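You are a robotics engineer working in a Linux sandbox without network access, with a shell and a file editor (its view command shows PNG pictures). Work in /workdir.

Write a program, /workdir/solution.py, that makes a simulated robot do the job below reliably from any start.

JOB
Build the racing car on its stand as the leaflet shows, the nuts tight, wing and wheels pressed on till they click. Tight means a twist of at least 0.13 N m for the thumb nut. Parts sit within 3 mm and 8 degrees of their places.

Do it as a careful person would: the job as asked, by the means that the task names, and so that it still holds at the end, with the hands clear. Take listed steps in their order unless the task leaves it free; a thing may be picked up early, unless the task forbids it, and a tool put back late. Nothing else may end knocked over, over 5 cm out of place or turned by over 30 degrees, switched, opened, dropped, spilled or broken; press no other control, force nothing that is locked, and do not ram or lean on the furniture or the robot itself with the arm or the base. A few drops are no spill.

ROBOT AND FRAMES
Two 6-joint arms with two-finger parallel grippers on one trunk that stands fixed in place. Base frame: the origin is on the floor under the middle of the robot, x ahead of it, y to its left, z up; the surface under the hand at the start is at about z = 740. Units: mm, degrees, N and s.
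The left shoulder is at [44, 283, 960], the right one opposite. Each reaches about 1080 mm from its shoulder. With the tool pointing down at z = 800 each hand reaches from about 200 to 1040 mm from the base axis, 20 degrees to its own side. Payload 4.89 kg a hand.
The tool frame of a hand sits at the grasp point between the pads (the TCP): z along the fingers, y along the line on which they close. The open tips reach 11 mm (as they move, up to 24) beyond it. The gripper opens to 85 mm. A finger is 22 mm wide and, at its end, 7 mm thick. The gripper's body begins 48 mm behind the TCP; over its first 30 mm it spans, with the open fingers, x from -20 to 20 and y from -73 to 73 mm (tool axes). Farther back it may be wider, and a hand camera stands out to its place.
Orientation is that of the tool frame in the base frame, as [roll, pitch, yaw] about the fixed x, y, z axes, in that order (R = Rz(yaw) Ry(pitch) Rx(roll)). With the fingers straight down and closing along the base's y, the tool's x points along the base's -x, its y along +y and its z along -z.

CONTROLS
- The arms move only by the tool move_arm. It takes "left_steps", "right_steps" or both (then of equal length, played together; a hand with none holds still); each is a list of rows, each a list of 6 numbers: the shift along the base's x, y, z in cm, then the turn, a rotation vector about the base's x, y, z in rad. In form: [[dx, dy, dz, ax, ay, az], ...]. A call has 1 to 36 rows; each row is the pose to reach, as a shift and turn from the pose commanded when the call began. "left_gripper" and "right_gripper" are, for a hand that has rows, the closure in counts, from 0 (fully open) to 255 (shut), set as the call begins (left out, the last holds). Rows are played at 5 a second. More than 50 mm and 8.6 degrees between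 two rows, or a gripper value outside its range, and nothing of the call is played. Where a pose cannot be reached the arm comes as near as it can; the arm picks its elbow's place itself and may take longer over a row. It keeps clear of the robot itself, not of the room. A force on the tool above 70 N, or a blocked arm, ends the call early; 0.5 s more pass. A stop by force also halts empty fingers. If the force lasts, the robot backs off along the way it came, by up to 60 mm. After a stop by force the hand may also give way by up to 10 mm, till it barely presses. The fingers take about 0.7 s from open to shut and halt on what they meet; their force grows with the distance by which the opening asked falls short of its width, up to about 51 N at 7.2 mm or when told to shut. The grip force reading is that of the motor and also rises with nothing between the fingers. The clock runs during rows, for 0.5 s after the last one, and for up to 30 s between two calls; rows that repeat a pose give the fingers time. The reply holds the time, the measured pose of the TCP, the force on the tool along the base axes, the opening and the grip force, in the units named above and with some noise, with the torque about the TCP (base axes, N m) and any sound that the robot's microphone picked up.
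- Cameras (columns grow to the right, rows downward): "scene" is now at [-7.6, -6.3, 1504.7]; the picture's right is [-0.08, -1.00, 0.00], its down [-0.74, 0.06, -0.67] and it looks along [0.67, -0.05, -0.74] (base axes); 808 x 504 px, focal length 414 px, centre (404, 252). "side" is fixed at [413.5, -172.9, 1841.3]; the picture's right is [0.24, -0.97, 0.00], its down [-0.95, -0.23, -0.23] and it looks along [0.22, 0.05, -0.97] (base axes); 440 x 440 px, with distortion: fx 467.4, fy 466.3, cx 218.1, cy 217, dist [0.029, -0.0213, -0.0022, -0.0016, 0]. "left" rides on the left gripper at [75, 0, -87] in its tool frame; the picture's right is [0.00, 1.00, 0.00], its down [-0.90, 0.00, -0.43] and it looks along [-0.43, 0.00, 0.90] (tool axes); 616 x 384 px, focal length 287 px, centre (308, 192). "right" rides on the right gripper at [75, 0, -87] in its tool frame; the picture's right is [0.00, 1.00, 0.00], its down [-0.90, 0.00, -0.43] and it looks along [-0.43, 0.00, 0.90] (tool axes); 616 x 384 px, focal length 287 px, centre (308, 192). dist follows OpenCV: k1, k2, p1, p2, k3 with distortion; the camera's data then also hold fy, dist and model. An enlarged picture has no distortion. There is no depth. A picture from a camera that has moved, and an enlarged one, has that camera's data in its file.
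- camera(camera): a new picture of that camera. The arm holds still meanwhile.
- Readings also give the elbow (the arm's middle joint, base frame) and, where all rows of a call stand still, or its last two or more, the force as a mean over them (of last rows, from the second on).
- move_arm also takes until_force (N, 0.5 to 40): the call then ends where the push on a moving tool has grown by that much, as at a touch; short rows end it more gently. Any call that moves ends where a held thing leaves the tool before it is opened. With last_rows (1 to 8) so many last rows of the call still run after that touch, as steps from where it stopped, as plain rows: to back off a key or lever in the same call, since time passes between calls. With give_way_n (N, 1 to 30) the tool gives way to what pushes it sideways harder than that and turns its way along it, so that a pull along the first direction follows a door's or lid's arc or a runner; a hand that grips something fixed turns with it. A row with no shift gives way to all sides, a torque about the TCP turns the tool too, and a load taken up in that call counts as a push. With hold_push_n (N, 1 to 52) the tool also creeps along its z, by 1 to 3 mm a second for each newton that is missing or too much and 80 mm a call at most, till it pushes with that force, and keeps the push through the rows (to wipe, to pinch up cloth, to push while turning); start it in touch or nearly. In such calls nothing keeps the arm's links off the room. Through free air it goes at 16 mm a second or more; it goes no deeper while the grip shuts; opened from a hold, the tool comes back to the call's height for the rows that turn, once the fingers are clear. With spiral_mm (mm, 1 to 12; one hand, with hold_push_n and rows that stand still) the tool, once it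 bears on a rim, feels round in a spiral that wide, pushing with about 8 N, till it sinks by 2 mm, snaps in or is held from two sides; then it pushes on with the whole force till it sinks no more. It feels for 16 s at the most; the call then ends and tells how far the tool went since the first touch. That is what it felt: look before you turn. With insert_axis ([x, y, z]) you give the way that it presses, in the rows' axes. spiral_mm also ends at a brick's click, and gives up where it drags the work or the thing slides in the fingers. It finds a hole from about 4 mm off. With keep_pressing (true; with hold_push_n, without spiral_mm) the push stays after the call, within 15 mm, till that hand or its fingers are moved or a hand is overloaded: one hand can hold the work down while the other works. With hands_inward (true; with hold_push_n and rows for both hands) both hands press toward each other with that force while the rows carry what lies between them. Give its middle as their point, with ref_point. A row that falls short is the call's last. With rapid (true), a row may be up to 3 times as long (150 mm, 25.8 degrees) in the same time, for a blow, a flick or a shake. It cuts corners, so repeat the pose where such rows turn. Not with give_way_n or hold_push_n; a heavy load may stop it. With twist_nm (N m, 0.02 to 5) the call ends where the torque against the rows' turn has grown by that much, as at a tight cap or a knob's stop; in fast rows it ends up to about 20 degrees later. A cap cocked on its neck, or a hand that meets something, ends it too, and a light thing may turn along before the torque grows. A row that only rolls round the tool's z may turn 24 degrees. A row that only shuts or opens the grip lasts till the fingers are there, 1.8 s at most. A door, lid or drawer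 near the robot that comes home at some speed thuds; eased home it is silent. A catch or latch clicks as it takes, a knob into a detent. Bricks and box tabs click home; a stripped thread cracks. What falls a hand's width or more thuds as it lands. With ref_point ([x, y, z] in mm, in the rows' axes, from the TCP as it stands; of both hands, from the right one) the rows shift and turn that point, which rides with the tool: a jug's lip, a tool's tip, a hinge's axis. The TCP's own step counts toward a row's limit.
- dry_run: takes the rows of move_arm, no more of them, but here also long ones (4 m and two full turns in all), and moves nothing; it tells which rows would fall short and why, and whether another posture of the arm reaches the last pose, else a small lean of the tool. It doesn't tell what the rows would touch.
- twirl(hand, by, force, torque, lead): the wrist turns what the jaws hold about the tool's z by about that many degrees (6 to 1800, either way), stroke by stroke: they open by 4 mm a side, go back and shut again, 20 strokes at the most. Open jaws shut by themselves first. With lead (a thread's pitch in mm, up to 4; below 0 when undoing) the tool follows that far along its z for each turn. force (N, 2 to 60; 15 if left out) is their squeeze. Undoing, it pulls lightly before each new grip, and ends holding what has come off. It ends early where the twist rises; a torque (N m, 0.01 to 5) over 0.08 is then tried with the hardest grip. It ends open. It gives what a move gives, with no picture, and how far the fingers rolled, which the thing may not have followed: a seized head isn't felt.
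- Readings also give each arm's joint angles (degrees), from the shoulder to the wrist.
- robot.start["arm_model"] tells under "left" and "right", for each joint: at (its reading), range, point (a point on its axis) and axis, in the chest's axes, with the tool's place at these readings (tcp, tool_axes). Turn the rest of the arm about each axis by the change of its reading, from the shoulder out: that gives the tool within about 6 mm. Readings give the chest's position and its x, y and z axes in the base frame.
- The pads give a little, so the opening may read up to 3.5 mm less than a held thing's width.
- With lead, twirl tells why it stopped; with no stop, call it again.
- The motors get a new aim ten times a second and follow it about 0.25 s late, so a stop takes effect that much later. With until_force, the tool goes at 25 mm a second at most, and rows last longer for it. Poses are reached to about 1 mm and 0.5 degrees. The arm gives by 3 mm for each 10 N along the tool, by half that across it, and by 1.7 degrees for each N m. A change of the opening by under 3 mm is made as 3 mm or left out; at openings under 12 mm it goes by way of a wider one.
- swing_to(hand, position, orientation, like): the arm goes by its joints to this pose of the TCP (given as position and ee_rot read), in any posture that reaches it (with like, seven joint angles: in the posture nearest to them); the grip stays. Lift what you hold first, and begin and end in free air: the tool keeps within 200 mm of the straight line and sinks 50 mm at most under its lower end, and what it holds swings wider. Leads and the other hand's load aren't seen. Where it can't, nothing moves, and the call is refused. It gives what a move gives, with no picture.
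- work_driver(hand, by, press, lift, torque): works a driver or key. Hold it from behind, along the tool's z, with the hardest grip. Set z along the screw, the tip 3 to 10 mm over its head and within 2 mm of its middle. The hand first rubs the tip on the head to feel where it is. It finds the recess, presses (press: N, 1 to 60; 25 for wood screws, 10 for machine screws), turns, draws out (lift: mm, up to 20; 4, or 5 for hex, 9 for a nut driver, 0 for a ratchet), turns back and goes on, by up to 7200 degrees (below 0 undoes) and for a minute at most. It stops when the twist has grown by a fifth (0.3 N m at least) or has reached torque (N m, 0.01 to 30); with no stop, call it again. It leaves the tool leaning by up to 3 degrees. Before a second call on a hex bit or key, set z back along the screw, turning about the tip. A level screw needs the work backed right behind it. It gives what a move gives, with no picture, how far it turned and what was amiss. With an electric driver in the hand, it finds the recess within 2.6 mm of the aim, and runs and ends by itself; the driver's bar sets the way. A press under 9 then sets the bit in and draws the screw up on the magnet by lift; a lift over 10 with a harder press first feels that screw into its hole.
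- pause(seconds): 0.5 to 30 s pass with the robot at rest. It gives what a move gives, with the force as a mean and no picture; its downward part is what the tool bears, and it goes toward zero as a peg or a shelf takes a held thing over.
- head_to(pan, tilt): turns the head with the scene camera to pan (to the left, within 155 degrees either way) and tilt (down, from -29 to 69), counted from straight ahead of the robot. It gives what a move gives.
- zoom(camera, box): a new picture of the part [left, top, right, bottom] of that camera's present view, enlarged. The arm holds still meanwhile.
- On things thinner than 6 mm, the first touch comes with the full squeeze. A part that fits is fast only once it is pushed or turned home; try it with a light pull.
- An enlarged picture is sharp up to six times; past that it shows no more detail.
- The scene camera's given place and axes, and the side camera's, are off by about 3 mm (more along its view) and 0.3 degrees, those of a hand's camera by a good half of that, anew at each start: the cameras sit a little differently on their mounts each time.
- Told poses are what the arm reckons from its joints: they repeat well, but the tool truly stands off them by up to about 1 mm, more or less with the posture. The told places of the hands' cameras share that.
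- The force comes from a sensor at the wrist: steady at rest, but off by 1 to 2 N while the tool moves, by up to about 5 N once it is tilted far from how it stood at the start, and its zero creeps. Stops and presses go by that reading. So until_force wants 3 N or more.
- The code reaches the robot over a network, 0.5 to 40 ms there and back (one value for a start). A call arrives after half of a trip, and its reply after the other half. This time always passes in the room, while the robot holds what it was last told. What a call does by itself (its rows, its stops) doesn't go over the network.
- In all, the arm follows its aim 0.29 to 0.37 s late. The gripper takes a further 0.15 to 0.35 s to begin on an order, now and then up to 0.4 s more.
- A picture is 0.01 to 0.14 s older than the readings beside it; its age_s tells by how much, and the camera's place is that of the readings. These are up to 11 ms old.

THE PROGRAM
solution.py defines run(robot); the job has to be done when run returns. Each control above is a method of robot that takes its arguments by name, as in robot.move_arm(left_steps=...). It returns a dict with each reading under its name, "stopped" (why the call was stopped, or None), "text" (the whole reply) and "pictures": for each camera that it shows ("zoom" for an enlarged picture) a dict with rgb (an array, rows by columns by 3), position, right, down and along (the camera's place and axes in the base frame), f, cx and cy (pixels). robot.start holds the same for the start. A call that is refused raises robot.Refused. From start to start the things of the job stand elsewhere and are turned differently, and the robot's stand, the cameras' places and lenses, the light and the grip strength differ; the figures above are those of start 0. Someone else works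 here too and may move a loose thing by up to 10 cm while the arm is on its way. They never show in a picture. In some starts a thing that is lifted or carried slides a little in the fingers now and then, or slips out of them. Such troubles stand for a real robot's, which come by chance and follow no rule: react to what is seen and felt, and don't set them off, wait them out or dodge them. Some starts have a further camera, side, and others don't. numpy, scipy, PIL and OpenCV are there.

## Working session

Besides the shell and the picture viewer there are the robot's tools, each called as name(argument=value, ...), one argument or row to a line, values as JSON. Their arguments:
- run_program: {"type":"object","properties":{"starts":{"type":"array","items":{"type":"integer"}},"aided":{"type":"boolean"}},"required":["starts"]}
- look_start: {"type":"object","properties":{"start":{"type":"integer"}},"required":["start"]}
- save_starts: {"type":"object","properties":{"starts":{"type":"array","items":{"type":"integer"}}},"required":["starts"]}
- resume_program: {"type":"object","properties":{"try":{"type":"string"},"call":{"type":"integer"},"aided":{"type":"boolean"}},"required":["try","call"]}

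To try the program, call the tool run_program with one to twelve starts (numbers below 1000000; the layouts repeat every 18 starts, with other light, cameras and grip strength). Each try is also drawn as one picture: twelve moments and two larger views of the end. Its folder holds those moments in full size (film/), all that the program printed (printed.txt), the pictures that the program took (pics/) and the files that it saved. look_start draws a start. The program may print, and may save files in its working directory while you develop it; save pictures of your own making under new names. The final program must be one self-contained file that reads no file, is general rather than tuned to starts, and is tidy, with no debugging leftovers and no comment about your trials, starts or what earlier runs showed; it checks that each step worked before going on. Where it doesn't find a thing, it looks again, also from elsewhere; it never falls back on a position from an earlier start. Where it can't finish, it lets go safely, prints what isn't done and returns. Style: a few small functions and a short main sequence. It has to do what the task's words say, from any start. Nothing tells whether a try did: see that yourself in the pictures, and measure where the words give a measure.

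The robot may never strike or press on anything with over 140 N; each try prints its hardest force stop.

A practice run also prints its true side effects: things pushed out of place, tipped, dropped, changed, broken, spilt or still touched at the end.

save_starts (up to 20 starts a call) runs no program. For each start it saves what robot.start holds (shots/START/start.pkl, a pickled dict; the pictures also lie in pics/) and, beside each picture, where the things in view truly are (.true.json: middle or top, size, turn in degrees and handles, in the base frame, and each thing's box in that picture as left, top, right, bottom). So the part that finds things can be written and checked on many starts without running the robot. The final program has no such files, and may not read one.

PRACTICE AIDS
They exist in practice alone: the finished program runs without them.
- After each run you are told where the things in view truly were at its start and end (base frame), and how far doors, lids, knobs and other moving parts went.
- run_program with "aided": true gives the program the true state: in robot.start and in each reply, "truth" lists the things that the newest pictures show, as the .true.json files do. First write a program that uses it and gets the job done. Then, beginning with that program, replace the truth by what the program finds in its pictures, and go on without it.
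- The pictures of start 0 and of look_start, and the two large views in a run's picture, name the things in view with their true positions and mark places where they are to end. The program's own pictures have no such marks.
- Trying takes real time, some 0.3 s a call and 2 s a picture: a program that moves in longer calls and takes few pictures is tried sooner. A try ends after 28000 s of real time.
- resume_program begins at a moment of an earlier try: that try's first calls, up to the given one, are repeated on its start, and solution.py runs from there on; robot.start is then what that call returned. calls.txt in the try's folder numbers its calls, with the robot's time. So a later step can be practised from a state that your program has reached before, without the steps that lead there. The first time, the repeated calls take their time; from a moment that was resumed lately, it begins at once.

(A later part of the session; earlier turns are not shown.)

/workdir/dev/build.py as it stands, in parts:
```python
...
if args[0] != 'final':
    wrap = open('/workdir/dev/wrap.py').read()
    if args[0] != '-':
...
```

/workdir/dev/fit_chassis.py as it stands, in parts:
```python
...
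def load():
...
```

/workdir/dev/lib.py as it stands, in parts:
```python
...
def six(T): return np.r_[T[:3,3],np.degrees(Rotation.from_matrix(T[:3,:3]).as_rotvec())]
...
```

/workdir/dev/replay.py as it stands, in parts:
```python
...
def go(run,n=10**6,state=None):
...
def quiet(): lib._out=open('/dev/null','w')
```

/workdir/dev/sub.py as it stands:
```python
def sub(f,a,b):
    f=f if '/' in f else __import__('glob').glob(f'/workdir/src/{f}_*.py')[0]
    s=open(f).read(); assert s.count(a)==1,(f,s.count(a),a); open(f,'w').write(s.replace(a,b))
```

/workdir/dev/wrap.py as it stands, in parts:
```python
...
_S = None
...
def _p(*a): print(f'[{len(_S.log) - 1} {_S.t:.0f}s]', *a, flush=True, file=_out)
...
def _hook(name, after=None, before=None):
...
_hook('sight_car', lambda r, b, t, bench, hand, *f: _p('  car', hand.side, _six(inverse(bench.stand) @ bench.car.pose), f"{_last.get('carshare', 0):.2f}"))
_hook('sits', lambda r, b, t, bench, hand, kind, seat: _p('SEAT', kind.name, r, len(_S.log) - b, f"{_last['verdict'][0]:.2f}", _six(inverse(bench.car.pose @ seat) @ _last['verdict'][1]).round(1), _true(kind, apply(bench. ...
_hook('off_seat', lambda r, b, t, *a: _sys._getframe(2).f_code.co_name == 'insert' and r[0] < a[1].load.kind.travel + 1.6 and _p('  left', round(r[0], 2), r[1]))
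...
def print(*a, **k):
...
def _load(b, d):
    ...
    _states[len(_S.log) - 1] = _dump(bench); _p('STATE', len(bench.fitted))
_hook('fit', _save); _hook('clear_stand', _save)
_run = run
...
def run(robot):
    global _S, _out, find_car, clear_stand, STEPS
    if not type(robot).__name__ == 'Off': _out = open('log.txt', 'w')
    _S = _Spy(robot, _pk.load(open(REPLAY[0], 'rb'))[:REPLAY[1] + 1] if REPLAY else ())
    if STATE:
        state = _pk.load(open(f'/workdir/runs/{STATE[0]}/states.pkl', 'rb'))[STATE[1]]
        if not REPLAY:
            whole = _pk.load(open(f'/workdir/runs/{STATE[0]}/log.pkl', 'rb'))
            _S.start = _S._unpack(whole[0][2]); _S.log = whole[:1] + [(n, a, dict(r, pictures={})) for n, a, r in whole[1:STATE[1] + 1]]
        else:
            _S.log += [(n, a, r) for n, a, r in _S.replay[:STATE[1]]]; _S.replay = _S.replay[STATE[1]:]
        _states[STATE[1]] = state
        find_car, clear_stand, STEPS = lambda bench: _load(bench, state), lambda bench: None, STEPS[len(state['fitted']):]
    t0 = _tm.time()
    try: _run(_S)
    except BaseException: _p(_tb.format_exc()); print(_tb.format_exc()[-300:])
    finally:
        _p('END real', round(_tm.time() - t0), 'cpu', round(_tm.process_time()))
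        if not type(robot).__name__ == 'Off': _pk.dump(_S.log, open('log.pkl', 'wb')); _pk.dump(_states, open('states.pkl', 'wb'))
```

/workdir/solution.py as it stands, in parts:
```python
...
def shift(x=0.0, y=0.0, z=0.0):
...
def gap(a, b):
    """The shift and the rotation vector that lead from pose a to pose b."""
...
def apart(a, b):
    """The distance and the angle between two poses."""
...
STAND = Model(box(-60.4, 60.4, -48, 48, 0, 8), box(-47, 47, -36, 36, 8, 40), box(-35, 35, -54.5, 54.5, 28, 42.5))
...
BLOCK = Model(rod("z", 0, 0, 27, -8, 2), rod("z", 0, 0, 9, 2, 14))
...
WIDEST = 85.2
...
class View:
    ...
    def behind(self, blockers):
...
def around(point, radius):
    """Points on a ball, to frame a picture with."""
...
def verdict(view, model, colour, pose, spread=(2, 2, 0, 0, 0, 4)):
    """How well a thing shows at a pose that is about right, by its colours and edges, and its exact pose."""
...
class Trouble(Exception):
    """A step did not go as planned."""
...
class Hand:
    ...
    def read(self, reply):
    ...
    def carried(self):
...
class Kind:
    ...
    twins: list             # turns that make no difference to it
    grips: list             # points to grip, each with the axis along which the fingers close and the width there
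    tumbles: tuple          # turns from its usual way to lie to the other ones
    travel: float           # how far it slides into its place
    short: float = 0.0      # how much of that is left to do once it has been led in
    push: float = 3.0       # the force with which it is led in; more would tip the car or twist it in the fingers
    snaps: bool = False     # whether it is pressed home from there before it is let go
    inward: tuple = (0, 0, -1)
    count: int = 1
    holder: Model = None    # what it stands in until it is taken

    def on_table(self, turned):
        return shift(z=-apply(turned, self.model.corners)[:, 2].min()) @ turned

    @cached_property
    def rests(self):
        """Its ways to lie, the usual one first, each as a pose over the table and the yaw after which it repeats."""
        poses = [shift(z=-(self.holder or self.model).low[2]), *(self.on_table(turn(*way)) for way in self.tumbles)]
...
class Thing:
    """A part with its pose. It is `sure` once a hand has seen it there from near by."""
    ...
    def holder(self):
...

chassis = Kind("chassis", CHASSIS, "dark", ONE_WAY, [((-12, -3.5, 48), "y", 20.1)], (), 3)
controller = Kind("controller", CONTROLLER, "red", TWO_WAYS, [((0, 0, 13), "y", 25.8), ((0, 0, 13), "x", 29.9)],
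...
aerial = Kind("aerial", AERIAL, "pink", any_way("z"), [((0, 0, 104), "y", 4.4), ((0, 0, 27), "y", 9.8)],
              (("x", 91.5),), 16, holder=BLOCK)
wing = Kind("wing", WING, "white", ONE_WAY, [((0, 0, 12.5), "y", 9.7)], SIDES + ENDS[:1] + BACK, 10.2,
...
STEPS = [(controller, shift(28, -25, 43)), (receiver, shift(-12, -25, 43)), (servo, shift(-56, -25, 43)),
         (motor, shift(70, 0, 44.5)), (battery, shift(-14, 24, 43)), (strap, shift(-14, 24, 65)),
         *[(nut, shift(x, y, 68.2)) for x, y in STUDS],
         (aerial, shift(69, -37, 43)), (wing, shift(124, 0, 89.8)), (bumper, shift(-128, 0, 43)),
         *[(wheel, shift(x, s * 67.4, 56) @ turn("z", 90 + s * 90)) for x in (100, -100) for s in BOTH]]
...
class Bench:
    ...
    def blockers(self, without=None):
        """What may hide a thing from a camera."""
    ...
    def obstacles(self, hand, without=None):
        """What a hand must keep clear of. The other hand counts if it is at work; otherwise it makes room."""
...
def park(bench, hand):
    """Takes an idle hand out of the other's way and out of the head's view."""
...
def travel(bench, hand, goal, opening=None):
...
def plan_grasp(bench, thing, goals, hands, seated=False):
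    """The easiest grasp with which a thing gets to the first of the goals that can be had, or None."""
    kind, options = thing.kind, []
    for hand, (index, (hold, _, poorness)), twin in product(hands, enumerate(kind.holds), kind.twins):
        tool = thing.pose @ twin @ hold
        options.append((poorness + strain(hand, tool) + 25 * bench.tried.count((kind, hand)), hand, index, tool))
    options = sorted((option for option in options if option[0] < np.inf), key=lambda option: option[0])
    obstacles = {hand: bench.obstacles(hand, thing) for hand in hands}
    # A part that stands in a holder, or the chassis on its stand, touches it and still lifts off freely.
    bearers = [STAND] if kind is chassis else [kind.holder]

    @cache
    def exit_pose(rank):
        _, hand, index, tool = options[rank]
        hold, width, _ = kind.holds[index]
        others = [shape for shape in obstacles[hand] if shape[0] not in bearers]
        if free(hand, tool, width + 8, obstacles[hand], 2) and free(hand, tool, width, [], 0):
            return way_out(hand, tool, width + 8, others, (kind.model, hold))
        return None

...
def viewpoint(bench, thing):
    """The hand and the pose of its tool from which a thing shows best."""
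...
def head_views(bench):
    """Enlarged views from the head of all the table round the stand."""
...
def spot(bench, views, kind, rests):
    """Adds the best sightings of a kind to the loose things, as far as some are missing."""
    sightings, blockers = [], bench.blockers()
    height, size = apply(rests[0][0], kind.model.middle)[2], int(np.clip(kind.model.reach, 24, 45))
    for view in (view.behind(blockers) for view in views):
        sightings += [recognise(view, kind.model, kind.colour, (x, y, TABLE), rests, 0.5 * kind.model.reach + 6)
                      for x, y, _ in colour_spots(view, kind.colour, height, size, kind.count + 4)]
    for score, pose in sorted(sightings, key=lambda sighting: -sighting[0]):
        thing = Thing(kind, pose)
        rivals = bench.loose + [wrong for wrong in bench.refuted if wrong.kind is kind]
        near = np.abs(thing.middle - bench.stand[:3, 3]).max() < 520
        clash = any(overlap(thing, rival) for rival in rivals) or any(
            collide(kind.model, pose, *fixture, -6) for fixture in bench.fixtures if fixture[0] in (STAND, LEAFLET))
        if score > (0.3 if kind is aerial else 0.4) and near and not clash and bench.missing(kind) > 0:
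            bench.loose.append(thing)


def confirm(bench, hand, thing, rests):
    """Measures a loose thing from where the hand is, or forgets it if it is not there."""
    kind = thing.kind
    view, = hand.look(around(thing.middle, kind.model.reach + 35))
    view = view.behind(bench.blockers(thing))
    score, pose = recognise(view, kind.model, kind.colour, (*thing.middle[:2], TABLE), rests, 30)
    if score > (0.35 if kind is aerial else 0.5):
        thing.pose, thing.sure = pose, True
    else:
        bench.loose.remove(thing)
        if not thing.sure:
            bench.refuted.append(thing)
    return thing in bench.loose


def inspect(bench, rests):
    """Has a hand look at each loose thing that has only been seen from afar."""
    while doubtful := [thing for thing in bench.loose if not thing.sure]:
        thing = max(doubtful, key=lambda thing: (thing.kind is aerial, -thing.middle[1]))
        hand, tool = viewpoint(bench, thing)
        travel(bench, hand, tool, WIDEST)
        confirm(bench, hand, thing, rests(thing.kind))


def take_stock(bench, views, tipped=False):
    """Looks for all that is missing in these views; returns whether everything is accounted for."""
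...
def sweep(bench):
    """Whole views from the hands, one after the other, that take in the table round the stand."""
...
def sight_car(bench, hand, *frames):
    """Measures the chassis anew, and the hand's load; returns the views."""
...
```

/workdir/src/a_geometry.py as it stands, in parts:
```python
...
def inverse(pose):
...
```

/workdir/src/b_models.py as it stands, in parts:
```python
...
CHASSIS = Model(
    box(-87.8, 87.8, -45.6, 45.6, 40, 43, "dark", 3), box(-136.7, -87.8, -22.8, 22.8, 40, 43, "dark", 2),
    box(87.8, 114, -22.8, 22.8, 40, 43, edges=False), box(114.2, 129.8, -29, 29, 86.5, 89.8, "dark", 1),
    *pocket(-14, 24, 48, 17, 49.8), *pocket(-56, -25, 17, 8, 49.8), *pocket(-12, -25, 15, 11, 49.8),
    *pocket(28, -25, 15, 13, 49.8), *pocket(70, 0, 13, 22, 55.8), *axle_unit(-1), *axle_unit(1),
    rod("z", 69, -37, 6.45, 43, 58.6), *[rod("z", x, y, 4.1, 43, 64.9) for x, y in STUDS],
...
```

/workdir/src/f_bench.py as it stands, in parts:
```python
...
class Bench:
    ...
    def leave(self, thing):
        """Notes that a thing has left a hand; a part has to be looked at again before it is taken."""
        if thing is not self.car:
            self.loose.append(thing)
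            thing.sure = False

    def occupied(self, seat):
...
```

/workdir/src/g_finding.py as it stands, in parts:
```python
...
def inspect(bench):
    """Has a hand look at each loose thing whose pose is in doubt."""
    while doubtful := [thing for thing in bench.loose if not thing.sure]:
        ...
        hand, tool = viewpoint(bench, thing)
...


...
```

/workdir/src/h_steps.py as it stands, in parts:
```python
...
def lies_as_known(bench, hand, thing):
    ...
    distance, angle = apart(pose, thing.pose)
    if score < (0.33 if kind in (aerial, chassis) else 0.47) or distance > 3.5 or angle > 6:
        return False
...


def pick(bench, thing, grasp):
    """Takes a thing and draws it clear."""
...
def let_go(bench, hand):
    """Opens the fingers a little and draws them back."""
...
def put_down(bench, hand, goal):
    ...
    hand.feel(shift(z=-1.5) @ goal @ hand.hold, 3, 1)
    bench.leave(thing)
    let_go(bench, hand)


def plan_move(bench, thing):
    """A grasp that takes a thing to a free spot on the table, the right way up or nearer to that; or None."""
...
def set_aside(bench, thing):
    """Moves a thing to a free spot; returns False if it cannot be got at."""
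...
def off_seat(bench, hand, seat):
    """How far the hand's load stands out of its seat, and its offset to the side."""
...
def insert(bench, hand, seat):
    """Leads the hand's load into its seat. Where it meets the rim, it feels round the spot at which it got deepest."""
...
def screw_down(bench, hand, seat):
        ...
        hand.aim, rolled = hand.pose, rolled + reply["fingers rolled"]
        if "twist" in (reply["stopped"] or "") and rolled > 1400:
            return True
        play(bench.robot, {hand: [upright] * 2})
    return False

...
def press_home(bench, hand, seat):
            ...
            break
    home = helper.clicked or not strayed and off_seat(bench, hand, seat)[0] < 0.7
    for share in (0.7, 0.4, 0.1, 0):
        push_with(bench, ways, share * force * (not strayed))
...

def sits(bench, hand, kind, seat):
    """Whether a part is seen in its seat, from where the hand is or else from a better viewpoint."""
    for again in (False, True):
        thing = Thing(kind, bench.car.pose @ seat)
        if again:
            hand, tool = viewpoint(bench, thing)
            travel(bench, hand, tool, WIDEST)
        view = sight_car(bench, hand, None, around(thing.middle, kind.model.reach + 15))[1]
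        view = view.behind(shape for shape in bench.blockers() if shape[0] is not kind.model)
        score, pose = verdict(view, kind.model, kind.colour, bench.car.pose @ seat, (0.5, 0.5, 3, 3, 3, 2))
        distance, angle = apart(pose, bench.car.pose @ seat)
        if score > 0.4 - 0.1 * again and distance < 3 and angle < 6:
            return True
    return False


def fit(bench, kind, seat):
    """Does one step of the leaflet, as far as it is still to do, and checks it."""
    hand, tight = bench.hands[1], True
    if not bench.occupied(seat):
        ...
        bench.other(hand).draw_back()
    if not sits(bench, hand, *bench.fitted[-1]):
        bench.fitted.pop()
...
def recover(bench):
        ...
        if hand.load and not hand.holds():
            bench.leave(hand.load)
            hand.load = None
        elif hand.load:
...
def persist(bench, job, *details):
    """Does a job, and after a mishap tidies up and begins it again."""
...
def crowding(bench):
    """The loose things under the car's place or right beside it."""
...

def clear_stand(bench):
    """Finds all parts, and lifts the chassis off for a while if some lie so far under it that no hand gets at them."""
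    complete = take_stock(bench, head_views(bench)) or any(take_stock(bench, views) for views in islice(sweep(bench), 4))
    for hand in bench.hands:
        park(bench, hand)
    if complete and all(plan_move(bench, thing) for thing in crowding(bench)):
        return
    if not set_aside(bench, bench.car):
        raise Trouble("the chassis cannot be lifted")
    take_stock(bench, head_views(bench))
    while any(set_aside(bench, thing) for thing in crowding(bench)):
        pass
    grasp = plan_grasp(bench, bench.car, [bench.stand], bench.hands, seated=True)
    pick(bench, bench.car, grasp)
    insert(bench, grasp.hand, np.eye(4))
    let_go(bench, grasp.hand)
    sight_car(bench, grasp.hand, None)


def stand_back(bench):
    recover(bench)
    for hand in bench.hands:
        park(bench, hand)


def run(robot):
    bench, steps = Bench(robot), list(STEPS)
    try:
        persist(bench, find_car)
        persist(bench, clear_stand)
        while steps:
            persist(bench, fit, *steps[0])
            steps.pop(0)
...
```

```bash
cd /workdir/dev && export OMP_NUM_THREADS=1 && python3 - <<'E'
from sub import sub
sub('h','''    bench.leave(thing)
    let_go(bench, hand)
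''','''    bench.leave(thing)
    let_go(bench, hand)
    thing.pose = goal
''')
sub('f','''        """Notes that a thing has left a hand; a part has to be looked at again before it is taken."""
        if thing is not self.car:
            self.loose.append(thing)
            thing.sure = False
''','''        """Notes that a thing has left a hand; it has to be looked at again before it is taken."""
        thing.sure = False
        if thing is not self.car:
            self.loose.append(thing)
''')
sub('e','''ONE_WAY, [((-12, -3.5, 48), "y", 20.1)], (), 3)''','''ONE_WAY, [((-12, -3.5, 48), "y", 20.1)], (("x", 0),), 3,
               plain=0.35, holder=STAND)''')
sub('e','''(("x", 91.5),), 16, holder=BLOCK)''','''(("x", 91.5),), 16, plain=0.35, holder=BLOCK)''')
sub('e','''    count: int = 1
''','''    plain: float = 0.5      # the score from which it counts as plainly seen
    count: int = 1
''')
sub('f','''    # A part that stands in a holder, or the chassis on its stand, touches it and still lifts off freely.
    bearers = [STAND] if kind is chassis else [kind.holder]
''','')
sub('f','''        others = [shape for shape in obstacles[hand] if shape[0] not in bearers]
''','''        # A thing that stands in a holder touches it and still lifts off freely.
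        others = [shape for shape in obstacles[hand] if shape[0] is not kind.holder]
''')
sub('g','if score > (0.3 if kind is aerial else 0.4) and near','if score > 0.8 * kind.plain and near')
sub('g','''    if score > (0.35 if kind is aerial else 0.5):
        thing.pose, thing.sure = pose, True
    else:''','''    if score > kind.plain:
        thing.pose, thing.sure = pose, True
    elif thing is bench.car:
        raise Trouble("the chassis cannot be found")
    else:''')
sub('g','''[thing for thing in bench.loose if not thing.sure]:''','''[thing for thing in (bench.car, *bench.loose) if not thing.sure]:''')
sub('g','''"""Has a hand look at each loose thing whose''','''"""Has a hand look at each thing whose''')
sub('h','if score < (0.33 if kind in (aerial, chassis) else 0.47) or','if score < 0.94 * kind.plain or')
sub('h','''        if "twist" in (reply["stopped"] or "") and rolled > 1400:
            return True
''','''        if reply["stopped"] and "twist" not in reply["stopped"]:
            break
        if reply["stopped"] and rolled > 1400:
            return True
''')
sub('h','''    home = helper.clicked or not strayed and off_seat(bench, hand, seat)[0] < 0.7
    for share in (0.7, 0.4, 0.1, 0):''','''    home = helper.clicked or not strayed and off_seat(bench, hand, seat)[0] < 2
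    for share in (1, 0.7, 0.4, 0.1, 0):''')
sub('h','''def sits(bench, hand, kind, seat):
    """Whether a part is seen in its seat, from where the hand is or else from a better viewpoint."""
    for again in (False, True):
        thing = Thing(kind, bench.car.pose @ seat)
        if again:
            hand, tool = viewpoint(bench, thing)
            travel(bench, hand, tool, WIDEST)
        view = sight_car(bench, hand, None, around(thing.middle, kind.model.reach + 15))[1]
        view = view.behind(shape for shape in bench.blockers() if shape[0] is not kind.model)
        score, pose = verdict(view, kind.model, kind.colour, bench.car.pose @ seat, (0.5, 0.5, 3, 3, 3, 2))
        distance, angle = apart(pose, bench.car.pose @ seat)
        if score > 0.4 - 0.1 * again and distance < 3 and angle < 6:
            return True
    return False
''','''def sits(bench, kind, seat, hand=None):
    """Whether a part is seen in its seat, from where the hand is or else from the best viewpoint."""
    thing, first_look = Thing(kind, bench.car.pose @ seat), hand is not None
    if not first_look:
        hand, tool = viewpoint(bench, thing)
        travel(bench, hand, tool, WIDEST)
    view = sight_car(bench, hand, None, around(thing.middle, kind.model.reach + 15))[1]
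    view = view.behind(shape for shape in bench.blockers() if shape[0] is not kind.model)
    score, pose = verdict(view, kind.model, kind.colour, bench.car.pose @ seat, (0.5, 0.5, 3, 3, 3, 2))
    distance, angle = apart(pose, bench.car.pose @ seat)
    good = score > (0.4 if first_look else 0.3) and distance < 3 and angle < 6
    return good or first_look and sits(bench, kind, seat)
''')
sub('h','hand, tight = bench.hands[1], True','hand, tight = None, True')
sub('h','sits(bench, hand, *bench.fitted[-1])','sits(bench, *bench.fitted[-1], hand)')
sub('h','''            bench.leave(hand.load)
''','''            hand.load.pose = shift(*(hand.carried().middle - hand.load.middle)[:2]) @ hand.load.pose
            bench.leave(hand.load)
''')
s=open('/workdir/src/h_steps.py').read()
a=s.index('def clear_stand'); b=s.index('def stand_back')
s=s[:a]+'''def clear_stand(bench):
    """Finds all parts, and lifts the chassis off if some lie so far under it that no hand gets at them."""
    inspect(bench)
    if bench.car.holder():
        complete = any(take_stock(bench, views) for views in chain([head_views(bench)], islice(sweep(bench), 4)))
        for hand in bench.hands:
            park(bench, hand)
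        if complete and all(plan_move(bench, thing) for thing in crowding(bench)):
            return
        if not set_aside(bench, bench.car):
            raise Trouble("the chassis cannot be lifted")
    take_stock(bench, head_views(bench))
    while any(set_aside(bench, thing) for thing in crowding(bench)):
        inspect(bench)


def seat_chassis(bench):
    """Puts the chassis on its stand, unless it is there."""
    inspect(bench)
    (x, y, z), spin = gap(bench.stand, bench.car.pose)
    if abs(x) < 5 and np.hypot(y, z) < 2 and np.degrees(np.linalg.norm(spin)) < 1.5:
        return
    grasp = plan_grasp(bench, bench.car, [bench.stand], bench.hands, seated=True)
    if not grasp:
        raise Trouble("the chassis cannot be got at")
    pick(bench, bench.car, grasp)
    insert(bench, grasp.hand, np.eye(4))
    let_go(bench, grasp.hand)
    sight_car(bench, grasp.hand, None)


'''+s[b:]
s=s.replace('''        persist(bench, clear_stand)
''','''        persist(bench, clear_stand)
        persist(bench, seat_chassis)
''')
open('/workdir/src/h_steps.py','w').write(s)
w='/workdir/dev/wrap.py'
sub(w,"lambda r, b, t, bench, hand, kind, seat: _p('SEAT'","lambda r, b, t, bench, kind, seat, hand=None: _p('SEAT'")
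sub(w,"_hook('clear_stand', _save)","_hook('seat_chassis', _save)")
sub(w,"global _S, _out, find_car, clear_stand, STEPS","global _S, _out, find_car, clear_stand, seat_chassis, STEPS")
sub(w,"find_car, clear_stand, STEPS = lambda bench: _load(bench, state), lambda bench: None,","find_car, clear_stand, seat_chassis, STEPS = lambda bench: _load(bench, state), lambda bench: None, lambda bench: None,")
E
cd .. && python3 dev/build.py 016_start9 355 && python3 -m pyflakes solution.py 2>&1 | head
```

```text
built ['016_start9', '355']
python3.13: No module named pyflakes
```

resume_program(
  try="016_start9",
  call=355,
  aided=true,
)

```text
start 9: the program ran to its end; ended at 1360 s after 301 calls; force stops 0; side effects: none; picture: runs/022_start9/film.png
truly, at the start (base frame, mm): car battery middle [634.0, 350.0, 751.0], turned -84.0 degrees; finned controller middle [666.0, -203.0, 751.0], turned 9.0 degrees; small receiver middle [722.0, -176.0, 749.0], turned -61.0 degrees; steering servo middle [559.0, -96.0, 757.0], turned 177.0 degrees; car motor middle [570.0, -3.0, 753.0], turned -84.0 degrees; battery strap middle [775.0, 267.0, 747.0], turned -154.0 degrees; front bumper middle [577.0, -286.0, 748.0], turned -22.0 degrees; aerial tube middle [699.0, -279.0, 808.0], turned -77.0 degrees; racing wheel middle [586.0, 262.0, 776.0], turned -1.0 degrees; racing wheel middle [586.0, 194.0, 776.0], turned 180.0 degrees; racing wheel middle [670.0, 261.0, 776.0], turned -1.0 degrees; racing wheel middle [670.0, 193.0, 776.0], turned 180.0 degrees; thumb nut middle [649.0, -76.0, 746.0], turned -154.0 degrees; thumb nut middle [845.0, -260.0, 746.0], turned -74.0 degrees; rear wing middle [767.0, -83.0, 750.0], turned -24.0 degrees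; wheel board middle [627.0, 228.0, 746.0], turned -91.0 degrees
truly, at the end (base frame, mm): car battery middle [754.0, 36.0, 799.0], turned -90.0 degrees; finned controller middle [795.0, -12.0, 789.0], turned 90.0 degrees; small receiver middle [755.0, -12.0, 797.0], turned -90.0 degrees; steering servo middle [712.0, -13.0, 817.0], turned -90.0 degrees; car motor middle [835.0, 12.0, 781.0], turned -91.0 degrees; battery strap middle [758.0, 37.0, 818.0], turned -90.0 degrees; front bumper middle [643.0, 12.0, 827.0], turned 90.0 degrees; aerial tube middle [849.0, -25.0, 824.0], turned -62.0 degrees; racing wheel middle [512.0, 9.0, 768.0], turned 180.0 degrees; racing wheel middle [518.0, 71.0, 768.0], turned -180.0 degrees; racing wheel middle [515.0, -51.0, 768.0], turned 180.0 degrees; racing wheel middle [864.0, -56.0, 772.0], turned 180.0 degrees; thumb nut middle [702.0, 37.0, 836.0], turned -83.0 degrees; thumb nut middle [816.0, 36.0, 805.0], turned -60.0 degrees; rear wing middle [904.0, 12.0, 806.0], turned -90.0 degrees; brown mailer right front ear middle [548.0, 649.0, 741.0], turned to -0.0 degrees (shut 90.0, open 0.0)
truly, parts that move: brown mailer right front ear turns from 90 (shut) to 0 (open) degrees: -0 at the start, -0 to -0 on the way, -0 at the end
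Setback: the right hand met something beside the car.
Setback: the car is not where it should be.
Setback: the car is not where it should be.
Setback: the car is not where it should be.
Setback: the car is not where it should be.
Setback: the car is not where it should be.
Setback: the car is not where it should be.
Setback: the car is not where it should be.
Stopped because the car is not where it should be. Not done: wheel, wheel, wheel.
```

```bash
cd /workdir; grep -v 'spot\|  hold' runs/022_start9/log.txt | cut -c1-170 | head -42
```

```text
[355 0s] plan bumper seat ('right', 0, 0, array([ -0. , -43.5,   9.5]), array([587.,  10., 784.,  -0.])) 0.6s
[359 862s] last look bumper True 0.88 [0.3 0.1] true-est [-1.   0.  -0.2] yaw -22.0 tilt 0
[363 870s] picked bumper 20.1
[367 876s]   car right [-2.91 -0.59 -0.33  0.02  0.03  0.02] 0.68
[372 884s]   left 16.25 [-0.06  0.27  0.  ]
[377 888s]   car right [ 2.71 -0.18 -0.2  -0.    0.02  0.14] 0.58
[377 888s] SEAT bumper True 3 0.78 [ 0.3  0.3 -0.2 -0.1 -0.1 -0.7] true-est [-0.5  0.5 -0.5] yaw 89.0 tilt 0
[377 888s] STATE 11
[377 888s] plan wheel seat ('right', 0, 0, array([-0., -7., -9.]), array([821., -58., 796.,   0.])) 0.6s
[380 893s] last look wheel True 0.61 [1.1 0.9] true-est [-0.5  0.4  0. ] yaw 180.0 tilt 90
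[384 901s] picked wheel 56.1
[388 906s]   car right [ 2.19 -0.18 -0.51 -0.    0.03  0.5 ] 0.58
[390 912s]   left 3.36 [ 0.05  0.   -0.23]
[394 922s]   feel True goal-pose [-0.68 -0.39 -0.25] F [ 0.5  1.5 -0.1]
[397 926s]   sq r [820.9 -67.3 807.1] F[-0.03 -3.85 -0.27] l [820.1  98.1 812. ] F[-0.39  3.67 -0.18]
[401 932s]   sq r [821.1 -67.  807.1] F[-0.26 -9.92  0.18] l [820.2  97.7 810.8] F[-1.46 10.97  1.07]
[406 938s]   sq r [821.9 -65.8 807.6] F[  0.07 -24.1    0.39] l [820.5  97.4 811. ] F[ 0.03 24.3   0.  ]
[407 939s]    ! move_arm ['heard: snap']
[407 939s]   sq r [822.2 -65.  807.6] F[ -0.9  -26.15   0.96] l [820.4  97.4 810.9] F[-0.7  27.39  1.85]
[420 954s]   car right [ 3.27 -0.49 -0.1   0.02  0.06 -1.05] 0.58
[420 954s] SEAT wheel True 3 0.60 [-0.2 -1.  -2.4  2.3 -3.4 -0.2] true-est [-0.8 -0.9 -1.2] yaw 133.0 tilt 92
[420 954s] STATE 12
[420 954s] plan wheel seat ('left', 0, 0, array([-0., -7., -9.]), array([822.,  75., 796., 179.])) 0.5s
[424 963s] last look wheel True 0.58 [0.4 1.6] true-est [-1.   0.2  0. ] yaw -1.0 tilt 90
[428 971s] picked wheel 55.5
[432 976s]   car left [ 2.68 -1.59  0.54  0.03  0.08 -1.18] 0.53
[437 982s]   left 15.09 [-0.98  0.    1.68]
[441 985s]   car left [ 3.13 -1.35  0.44  0.03  0.1  -1.72] 0.49
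[450 994s]   car left [ 3.46 -1.24  0.46  0.03  0.12 -2.13] 0.52
[455 1000s]   left 16.56 [-0.19  0.   -0.36]
[459 1002s]   car left [ 4.11 -0.81  0.38  0.04  0.13 -2.91] 0.52
[462 1007s]   left 14.57 [-1.41  0.    1.43]
[466 1009s]   car left [ 4.49 -0.62  0.3   0.04  0.15 -3.73] 0.49
[468 1013s]   left 12.82 [-2.72  0.    1.98]
[472 1016s]   car left [ 6.41 -0.79  0.57  0.05  0.12 -4.28] 0.38
[477 1024s]   left 3.37 [-3.4   0.    2.03]
[479 1031s]   feel True goal-pose [  0.04  -0.62 -27.61] F [ 2.6 -0.4  2.5]
[479 1031s] TROUBLE Setback: the right hand met something beside the car. ['fit', 'press_home', 'brace']
[488 1049s]   feel True goal-pose [ 0.23 -0.48 -1.34] F [ 0.8  0.5 -0.4]
[494 1061s] confirm wheel right True 0.67 [512.9   8.6 767.7   0.8] moved [5.  0.8] true-est [-0.9  0.4  0.3] yaw 180.0 tilt 90
[494 1061s] plan wheel seat ('left', 0, 0, array([-0., -7., -9.]), array([829.,  68., 797., 176.])) 0.5s
[498 1071s] last look wheel True 0.59 [1.1 1.5] true-est [-0.5  0.1  0. ] yaw -1.0 tilt 90
```

```bash
cd /workdir/dev && cat > tr.py <<'E'
"""tr.py RUN a b names..: truth in the logged pictures"""
import sys,pickle,glob
L=pickle.load(open(glob.glob(f'/workdir/runs/{sys.argv[1]}*/log.pkl')[0],'rb'))
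for n in range(int(sys.argv[2]),min(len(L),int(sys.argv[3])+1)):
    if L[n][0]=='camera': print(n,[(t['name'].split()[-1],[round(x) for x in t['centre']],t.get('yaw'),t.get('tilt')) for t in L[n][2].get('truth') or [] if any(k in t['name'] for k in sys.argv[4:])])
E
python3 tr.py 022_start9 370 480 chassis wing bumper; python3 tr.py 021_start9 420 440 chassis wing bumper; python3 calls.py 022_start9 405 418 | grep -v move_arm | cut -c1-130
```

```text
376 [('bumper', [592, 10, 791], 89.0, 0), ('wing', [850, 11, 840], -90.0, 0), ('chassis', [716, 10, 810], -90.0, 0)]
387 [('bumper', [592, 10, 791], 89.0, 0), ('wing', [850, 11, 840], -90.0, 0), ('chassis', [716, 10, 810], -90.0, 0)]
419 [('bumper', [593, 12, 793], 88.0, 2), ('wing', [850, 6, 841], -91.0, 2), ('chassis', [717, 9, 812], -91.0, 2)]
431 [('bumper', [593, 12, 793], 88.0, 2), ('wing', [850, 6, 841], -91.0, 2), ('chassis', [717, 9, 812], -91.0, 2)]
440 [('bumper', [593, 15, 793], 87.0, 2), ('wing', [851, 4, 841], -92.0, 2), ('chassis', [717, 10, 812], -92.0, 2)]
449 [('bumper', [593, 16, 793], 87.0, 2), ('wing', [851, 3, 841], -93.0, 2), ('chassis', [718, 10, 812], -93.0, 2)]
458 [('bumper', [594, 18, 793], 86.0, 2), ('wing', [851, 2, 841], -93.0, 2), ('chassis', [718, 11, 812], -93.0, 2)]
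465 [('bumper', [595, 21, 793], 85.0, 2), ('wing', [852, 0, 841], -94.0, 2), ('chassis', [719, 11, 812], -94.0, 2)]
471 [('bumper', [595, 28, 794], 83.0, 2), ('wing', [851, -4, 841], -97.0, 2), ('chassis', [718, 13, 812], -97.0, 2)]
421 [('bumper', [590, 8, 791], 91.0, 0), ('wing', [848, 12, 840], -89.0, 0), ('chassis', [715, 10, 810], -89.0, 0)]
433 [('bumper', [590, 8, 791], 91.0, 0), ('wing', [848, 12, 840], -89.0, 0), ('chassis', [715, 10, 810], -89.0, 0)]
      l [820.6, 97.4, 810.9] [-179.9, 13.7, 90.9] F [-2.05, 22.61, 2.05] T [0.16, 0.08, 0.0] w 0.0 j7 -79.2
      r [821.7, -66.0, 807.6] [-179.9, -1.6, -90.0] F [0.63, -22.1, 0.22] T [-0.01, 0.06, -0.05] w 56.1 j7 -73.8
      l [820.5, 97.4, 811.0] [-179.9, 13.5, 91.0] F [-0.02, 24.54, -0.02] T [0.18, 0.05, 0.03] w 0.0 j7 -79.0
      r [821.9, -65.8, 807.6] [-179.9, -1.7, -89.9] F [0.57, -24.18, 0.4] T [-0.07, 0.12, -0.01] w 56.1 j7 -73.8
      l [820.4, 97.4, 810.9] [-179.9, 13.5, 91.0] F [-0.75, 27.63, 1.83] T [0.29, 0.08, 0.02] w 0.0 j7 -79.0
      r [822.2, -65.0, 807.6] [-179.9, -1.7, -90.0] F [-0.4, -26.23, 0.97] T [-0.05, 0.07, -0.04] w 56.1 j7 -73.7
      l [820.7, 97.3, 810.9] [-179.9, 13.3, 91.1] F [-0.69, 29.72, 0.38] T [0.38, 0.06, 0.02] w 0.0 j7 -78.9
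      r [822.4, -65.1, 807.7] [-179.9, -1.8, -90.0] F [-0.56, -28.67, 0.06] T [-0.1, 0.05, -0.03] w 56.1 j7 -73.6
      l [820.5, 97.4, 810.9] [180.0, 13.4, 91.1] F [2.31, 27.97, -0.23] T [0.27, 0.07, 0.05] w 0.0 j7 -78.8
      r [822.4, -64.9, 807.5] [-179.9, -1.8, -90.0] F [-0.51, -27.15, 0.58] T [-0.11, 0.1, -0.02] w 56.1 j7 -73.7
      l [820.4, 97.3, 810.8] [-179.9, 13.7, 91.0] F [0.4, 22.78, -0.04] T [0.18, 0.08, 0.02] w 0.0 j7 -79.0
      r [821.8, -65.2, 807.5] [-179.9, -1.7, -90.2] F [2.14, -22.48, -1.4] T [-0.11, 0.11, -0.18] w 56.1 j7 -73.5
      l [820.2, 97.6, 810.7] [-179.9, 13.9, 90.9] F [-0.05, 16.47, -0.51] T [0.02, 0.03, 0.03] w 0.0 j7 -79.3
      r [821.7, -65.1, 807.4] [-179.9, -1.5, -90.3] F [1.68, -14.24, -0.24] T [-0.11, 0.09, -0.24] w 56.1 j7 -73.5
      l [819.6, 98.1, 811.1] [-179.9, 14.2, 90.8] F [0.15, 10.15, -1.62] T [0.01, 0.03, 0.04] w 0.0 j7 -79.5
      r [821.5, -65.0, 807.7] [-179.9, -1.2, -90.2] F [2.27, -8.59, -0.13] T [0.01, 0.11, -0.25] w 56.1 j7 -73.6
      l [819.6, 98.1, 811.1] [-179.9, 14.2, 90.8] F [0.05, 9.93, -1.64] T [0.07, 0.06, 0.03] w 0.0 j7 -79.5
      r [820.4, -63.6, 807.9] [-179.8, -1.0, -89.9] F [0.87, -5.22, 0.71] T [0.27, 0.09, -0.13] w 59.7 j7 -73.9
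      r [820.9, -63.0, 862.9] [-179.9, -1.2, -89.7] F [0.8, -0.2, -0.5] T [0.02, 0.1, -0.04] w 59.7 j7 -74.0
      l [819.2, 97.6, 861.9] [-179.9, 14.7, 90.7] F [0.6, 1.3, -0.5] T [-0.2, 0.08, -0.01] w 0.0 j7 -79.7
      l [819.9, 103.0, 861.9] [-180.0, 15.2, 90.2] F [0.2, 0.6, -0.4] T [-0.1, -0.01, 0.02] w 0.0 j7 -80.7
418 pause 954.1 {'seconds': 0.5} 
```

```bash
cd /workdir/dev && export OMP_NUM_THREADS=1 && cat > t6.py <<'E'
from replay import *
import lib
quiet()
_m=lib.measure
def m(views,model,*a,**k):
    r=_m(views,model,*a,**k)
    if model is CHASSIS and len(a[1])==6 and a[1][0]==3:
        q=_m(views,model,r[0],(1,1,1.5,2,2,0.7)); S=inverse(lib.BENCH.stand)
        print(len(lib._S.log)-1,'%.2f'%r[1],six(S@r[0]).round(1),'| %.2f'%q[1],six(S@q[0]).round(1))
    return r
lib.measure=m
go(sys.argv[1],int(sys.argv[2]),int(sys.argv[3]))
E
python3 t6.py 022_start9 475 355 2>&1 | grep '|' | cut -c1-700
```

```text
367 0.68 [-2.9 -0.6 -0.3  0.   0.   0. ] | 0.67 [-2.7 -0.2 -0.5  0.3 -0.1 -0. ]
377 0.58 [ 2.7 -0.2 -0.2 -0.   0.   0.1] | 0.60 [ 2.8 -0.6 -0.1 -0.4 -0.   0.1]
388 0.58 [ 2.2 -0.2 -0.5 -0.   0.   0.5] | 0.60 [ 2.   0.1 -0.9 -0.1  0.1  0.6]
420 0.58 [ 3.3 -0.5 -0.1  0.   0.1 -1. ] | 0.62 [ 3.5  1.   0.9  1.7 -0.  -1.2]
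432 0.53 [ 2.7 -1.6  0.5  0.   0.1 -1.2] | 0.58 [ 2.6  0.   0.5  1.3  0.2 -1.3]
441 0.49 [ 3.1 -1.4  0.4  0.   0.1 -1.7] | 0.58 [ 2.8  1.8  0.   2.4  0.2 -2.3]
450 0.52 [ 3.5 -1.2  0.5  0.   0.1 -2.1] | 0.61 [ 3.2  1.8  0.1  2.4  0.1 -2.6]
459 0.52 [ 4.1 -0.8  0.4  0.   0.1 -2.9] | 0.56 [ 4.1  2.7  0.2  2.4 -0.  -3.2]
466 0.49 [ 4.5 -0.6  0.3  0.   0.1 -3.7] | 0.57 [ 4.   1.4  0.   1.5  0.3 -4.3]
472 0.38 [ 6.4 -0.8  0.6  0.   0.1 -4.3] | 0.49 [ 9.7 -1.6 -0.6 -1.  -2.  -3.5]
```

```bash
cd /workdir && wc -l src/* dev/*
```

```text
   176 src/a_geometry.py
   106 src/b_models.py
   276 src/c_vision.py
   169 src/d_motion.py
   122 src/e_parts.py
   217 src/f_bench.py
   179 src/g_finding.py
   348 src/h_steps.py
    31 dev/ba.py
    10 dev/build.py
    89 dev/cal.pkl
    94 dev/cal2.pkl
    10 dev/calls.py
    82 dev/dimfit.py
    52 dev/e1.py
    35 dev/e2.py
    37 dev/fit_chassis.py
    46 dev/fit_parts.py
    31 dev/lib.py
    14 dev/mont.py
     9 dev/pic.py
    25 dev/replay.py
    12 dev/snap.py
     3 dev/sub.py
     8 dev/t1.py
    17 dev/t2.py
     6 dev/t3.py
     6 dev/t4.py
    13 dev/t5.py
    12 dev/t6.py
    21 dev/t_cal.py
    15 dev/t_chassis.py
    19 dev/t_det.py
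     9 dev/t_det2.py
    25 dev/t_fing.py
    11 dev/t_lay.py
    30 dev/t_plan.py
     5 dev/tr.py
   118 dev/wrap.py
    26 dev/x1.py
    43 dev/xlib.py
  2557 total
```

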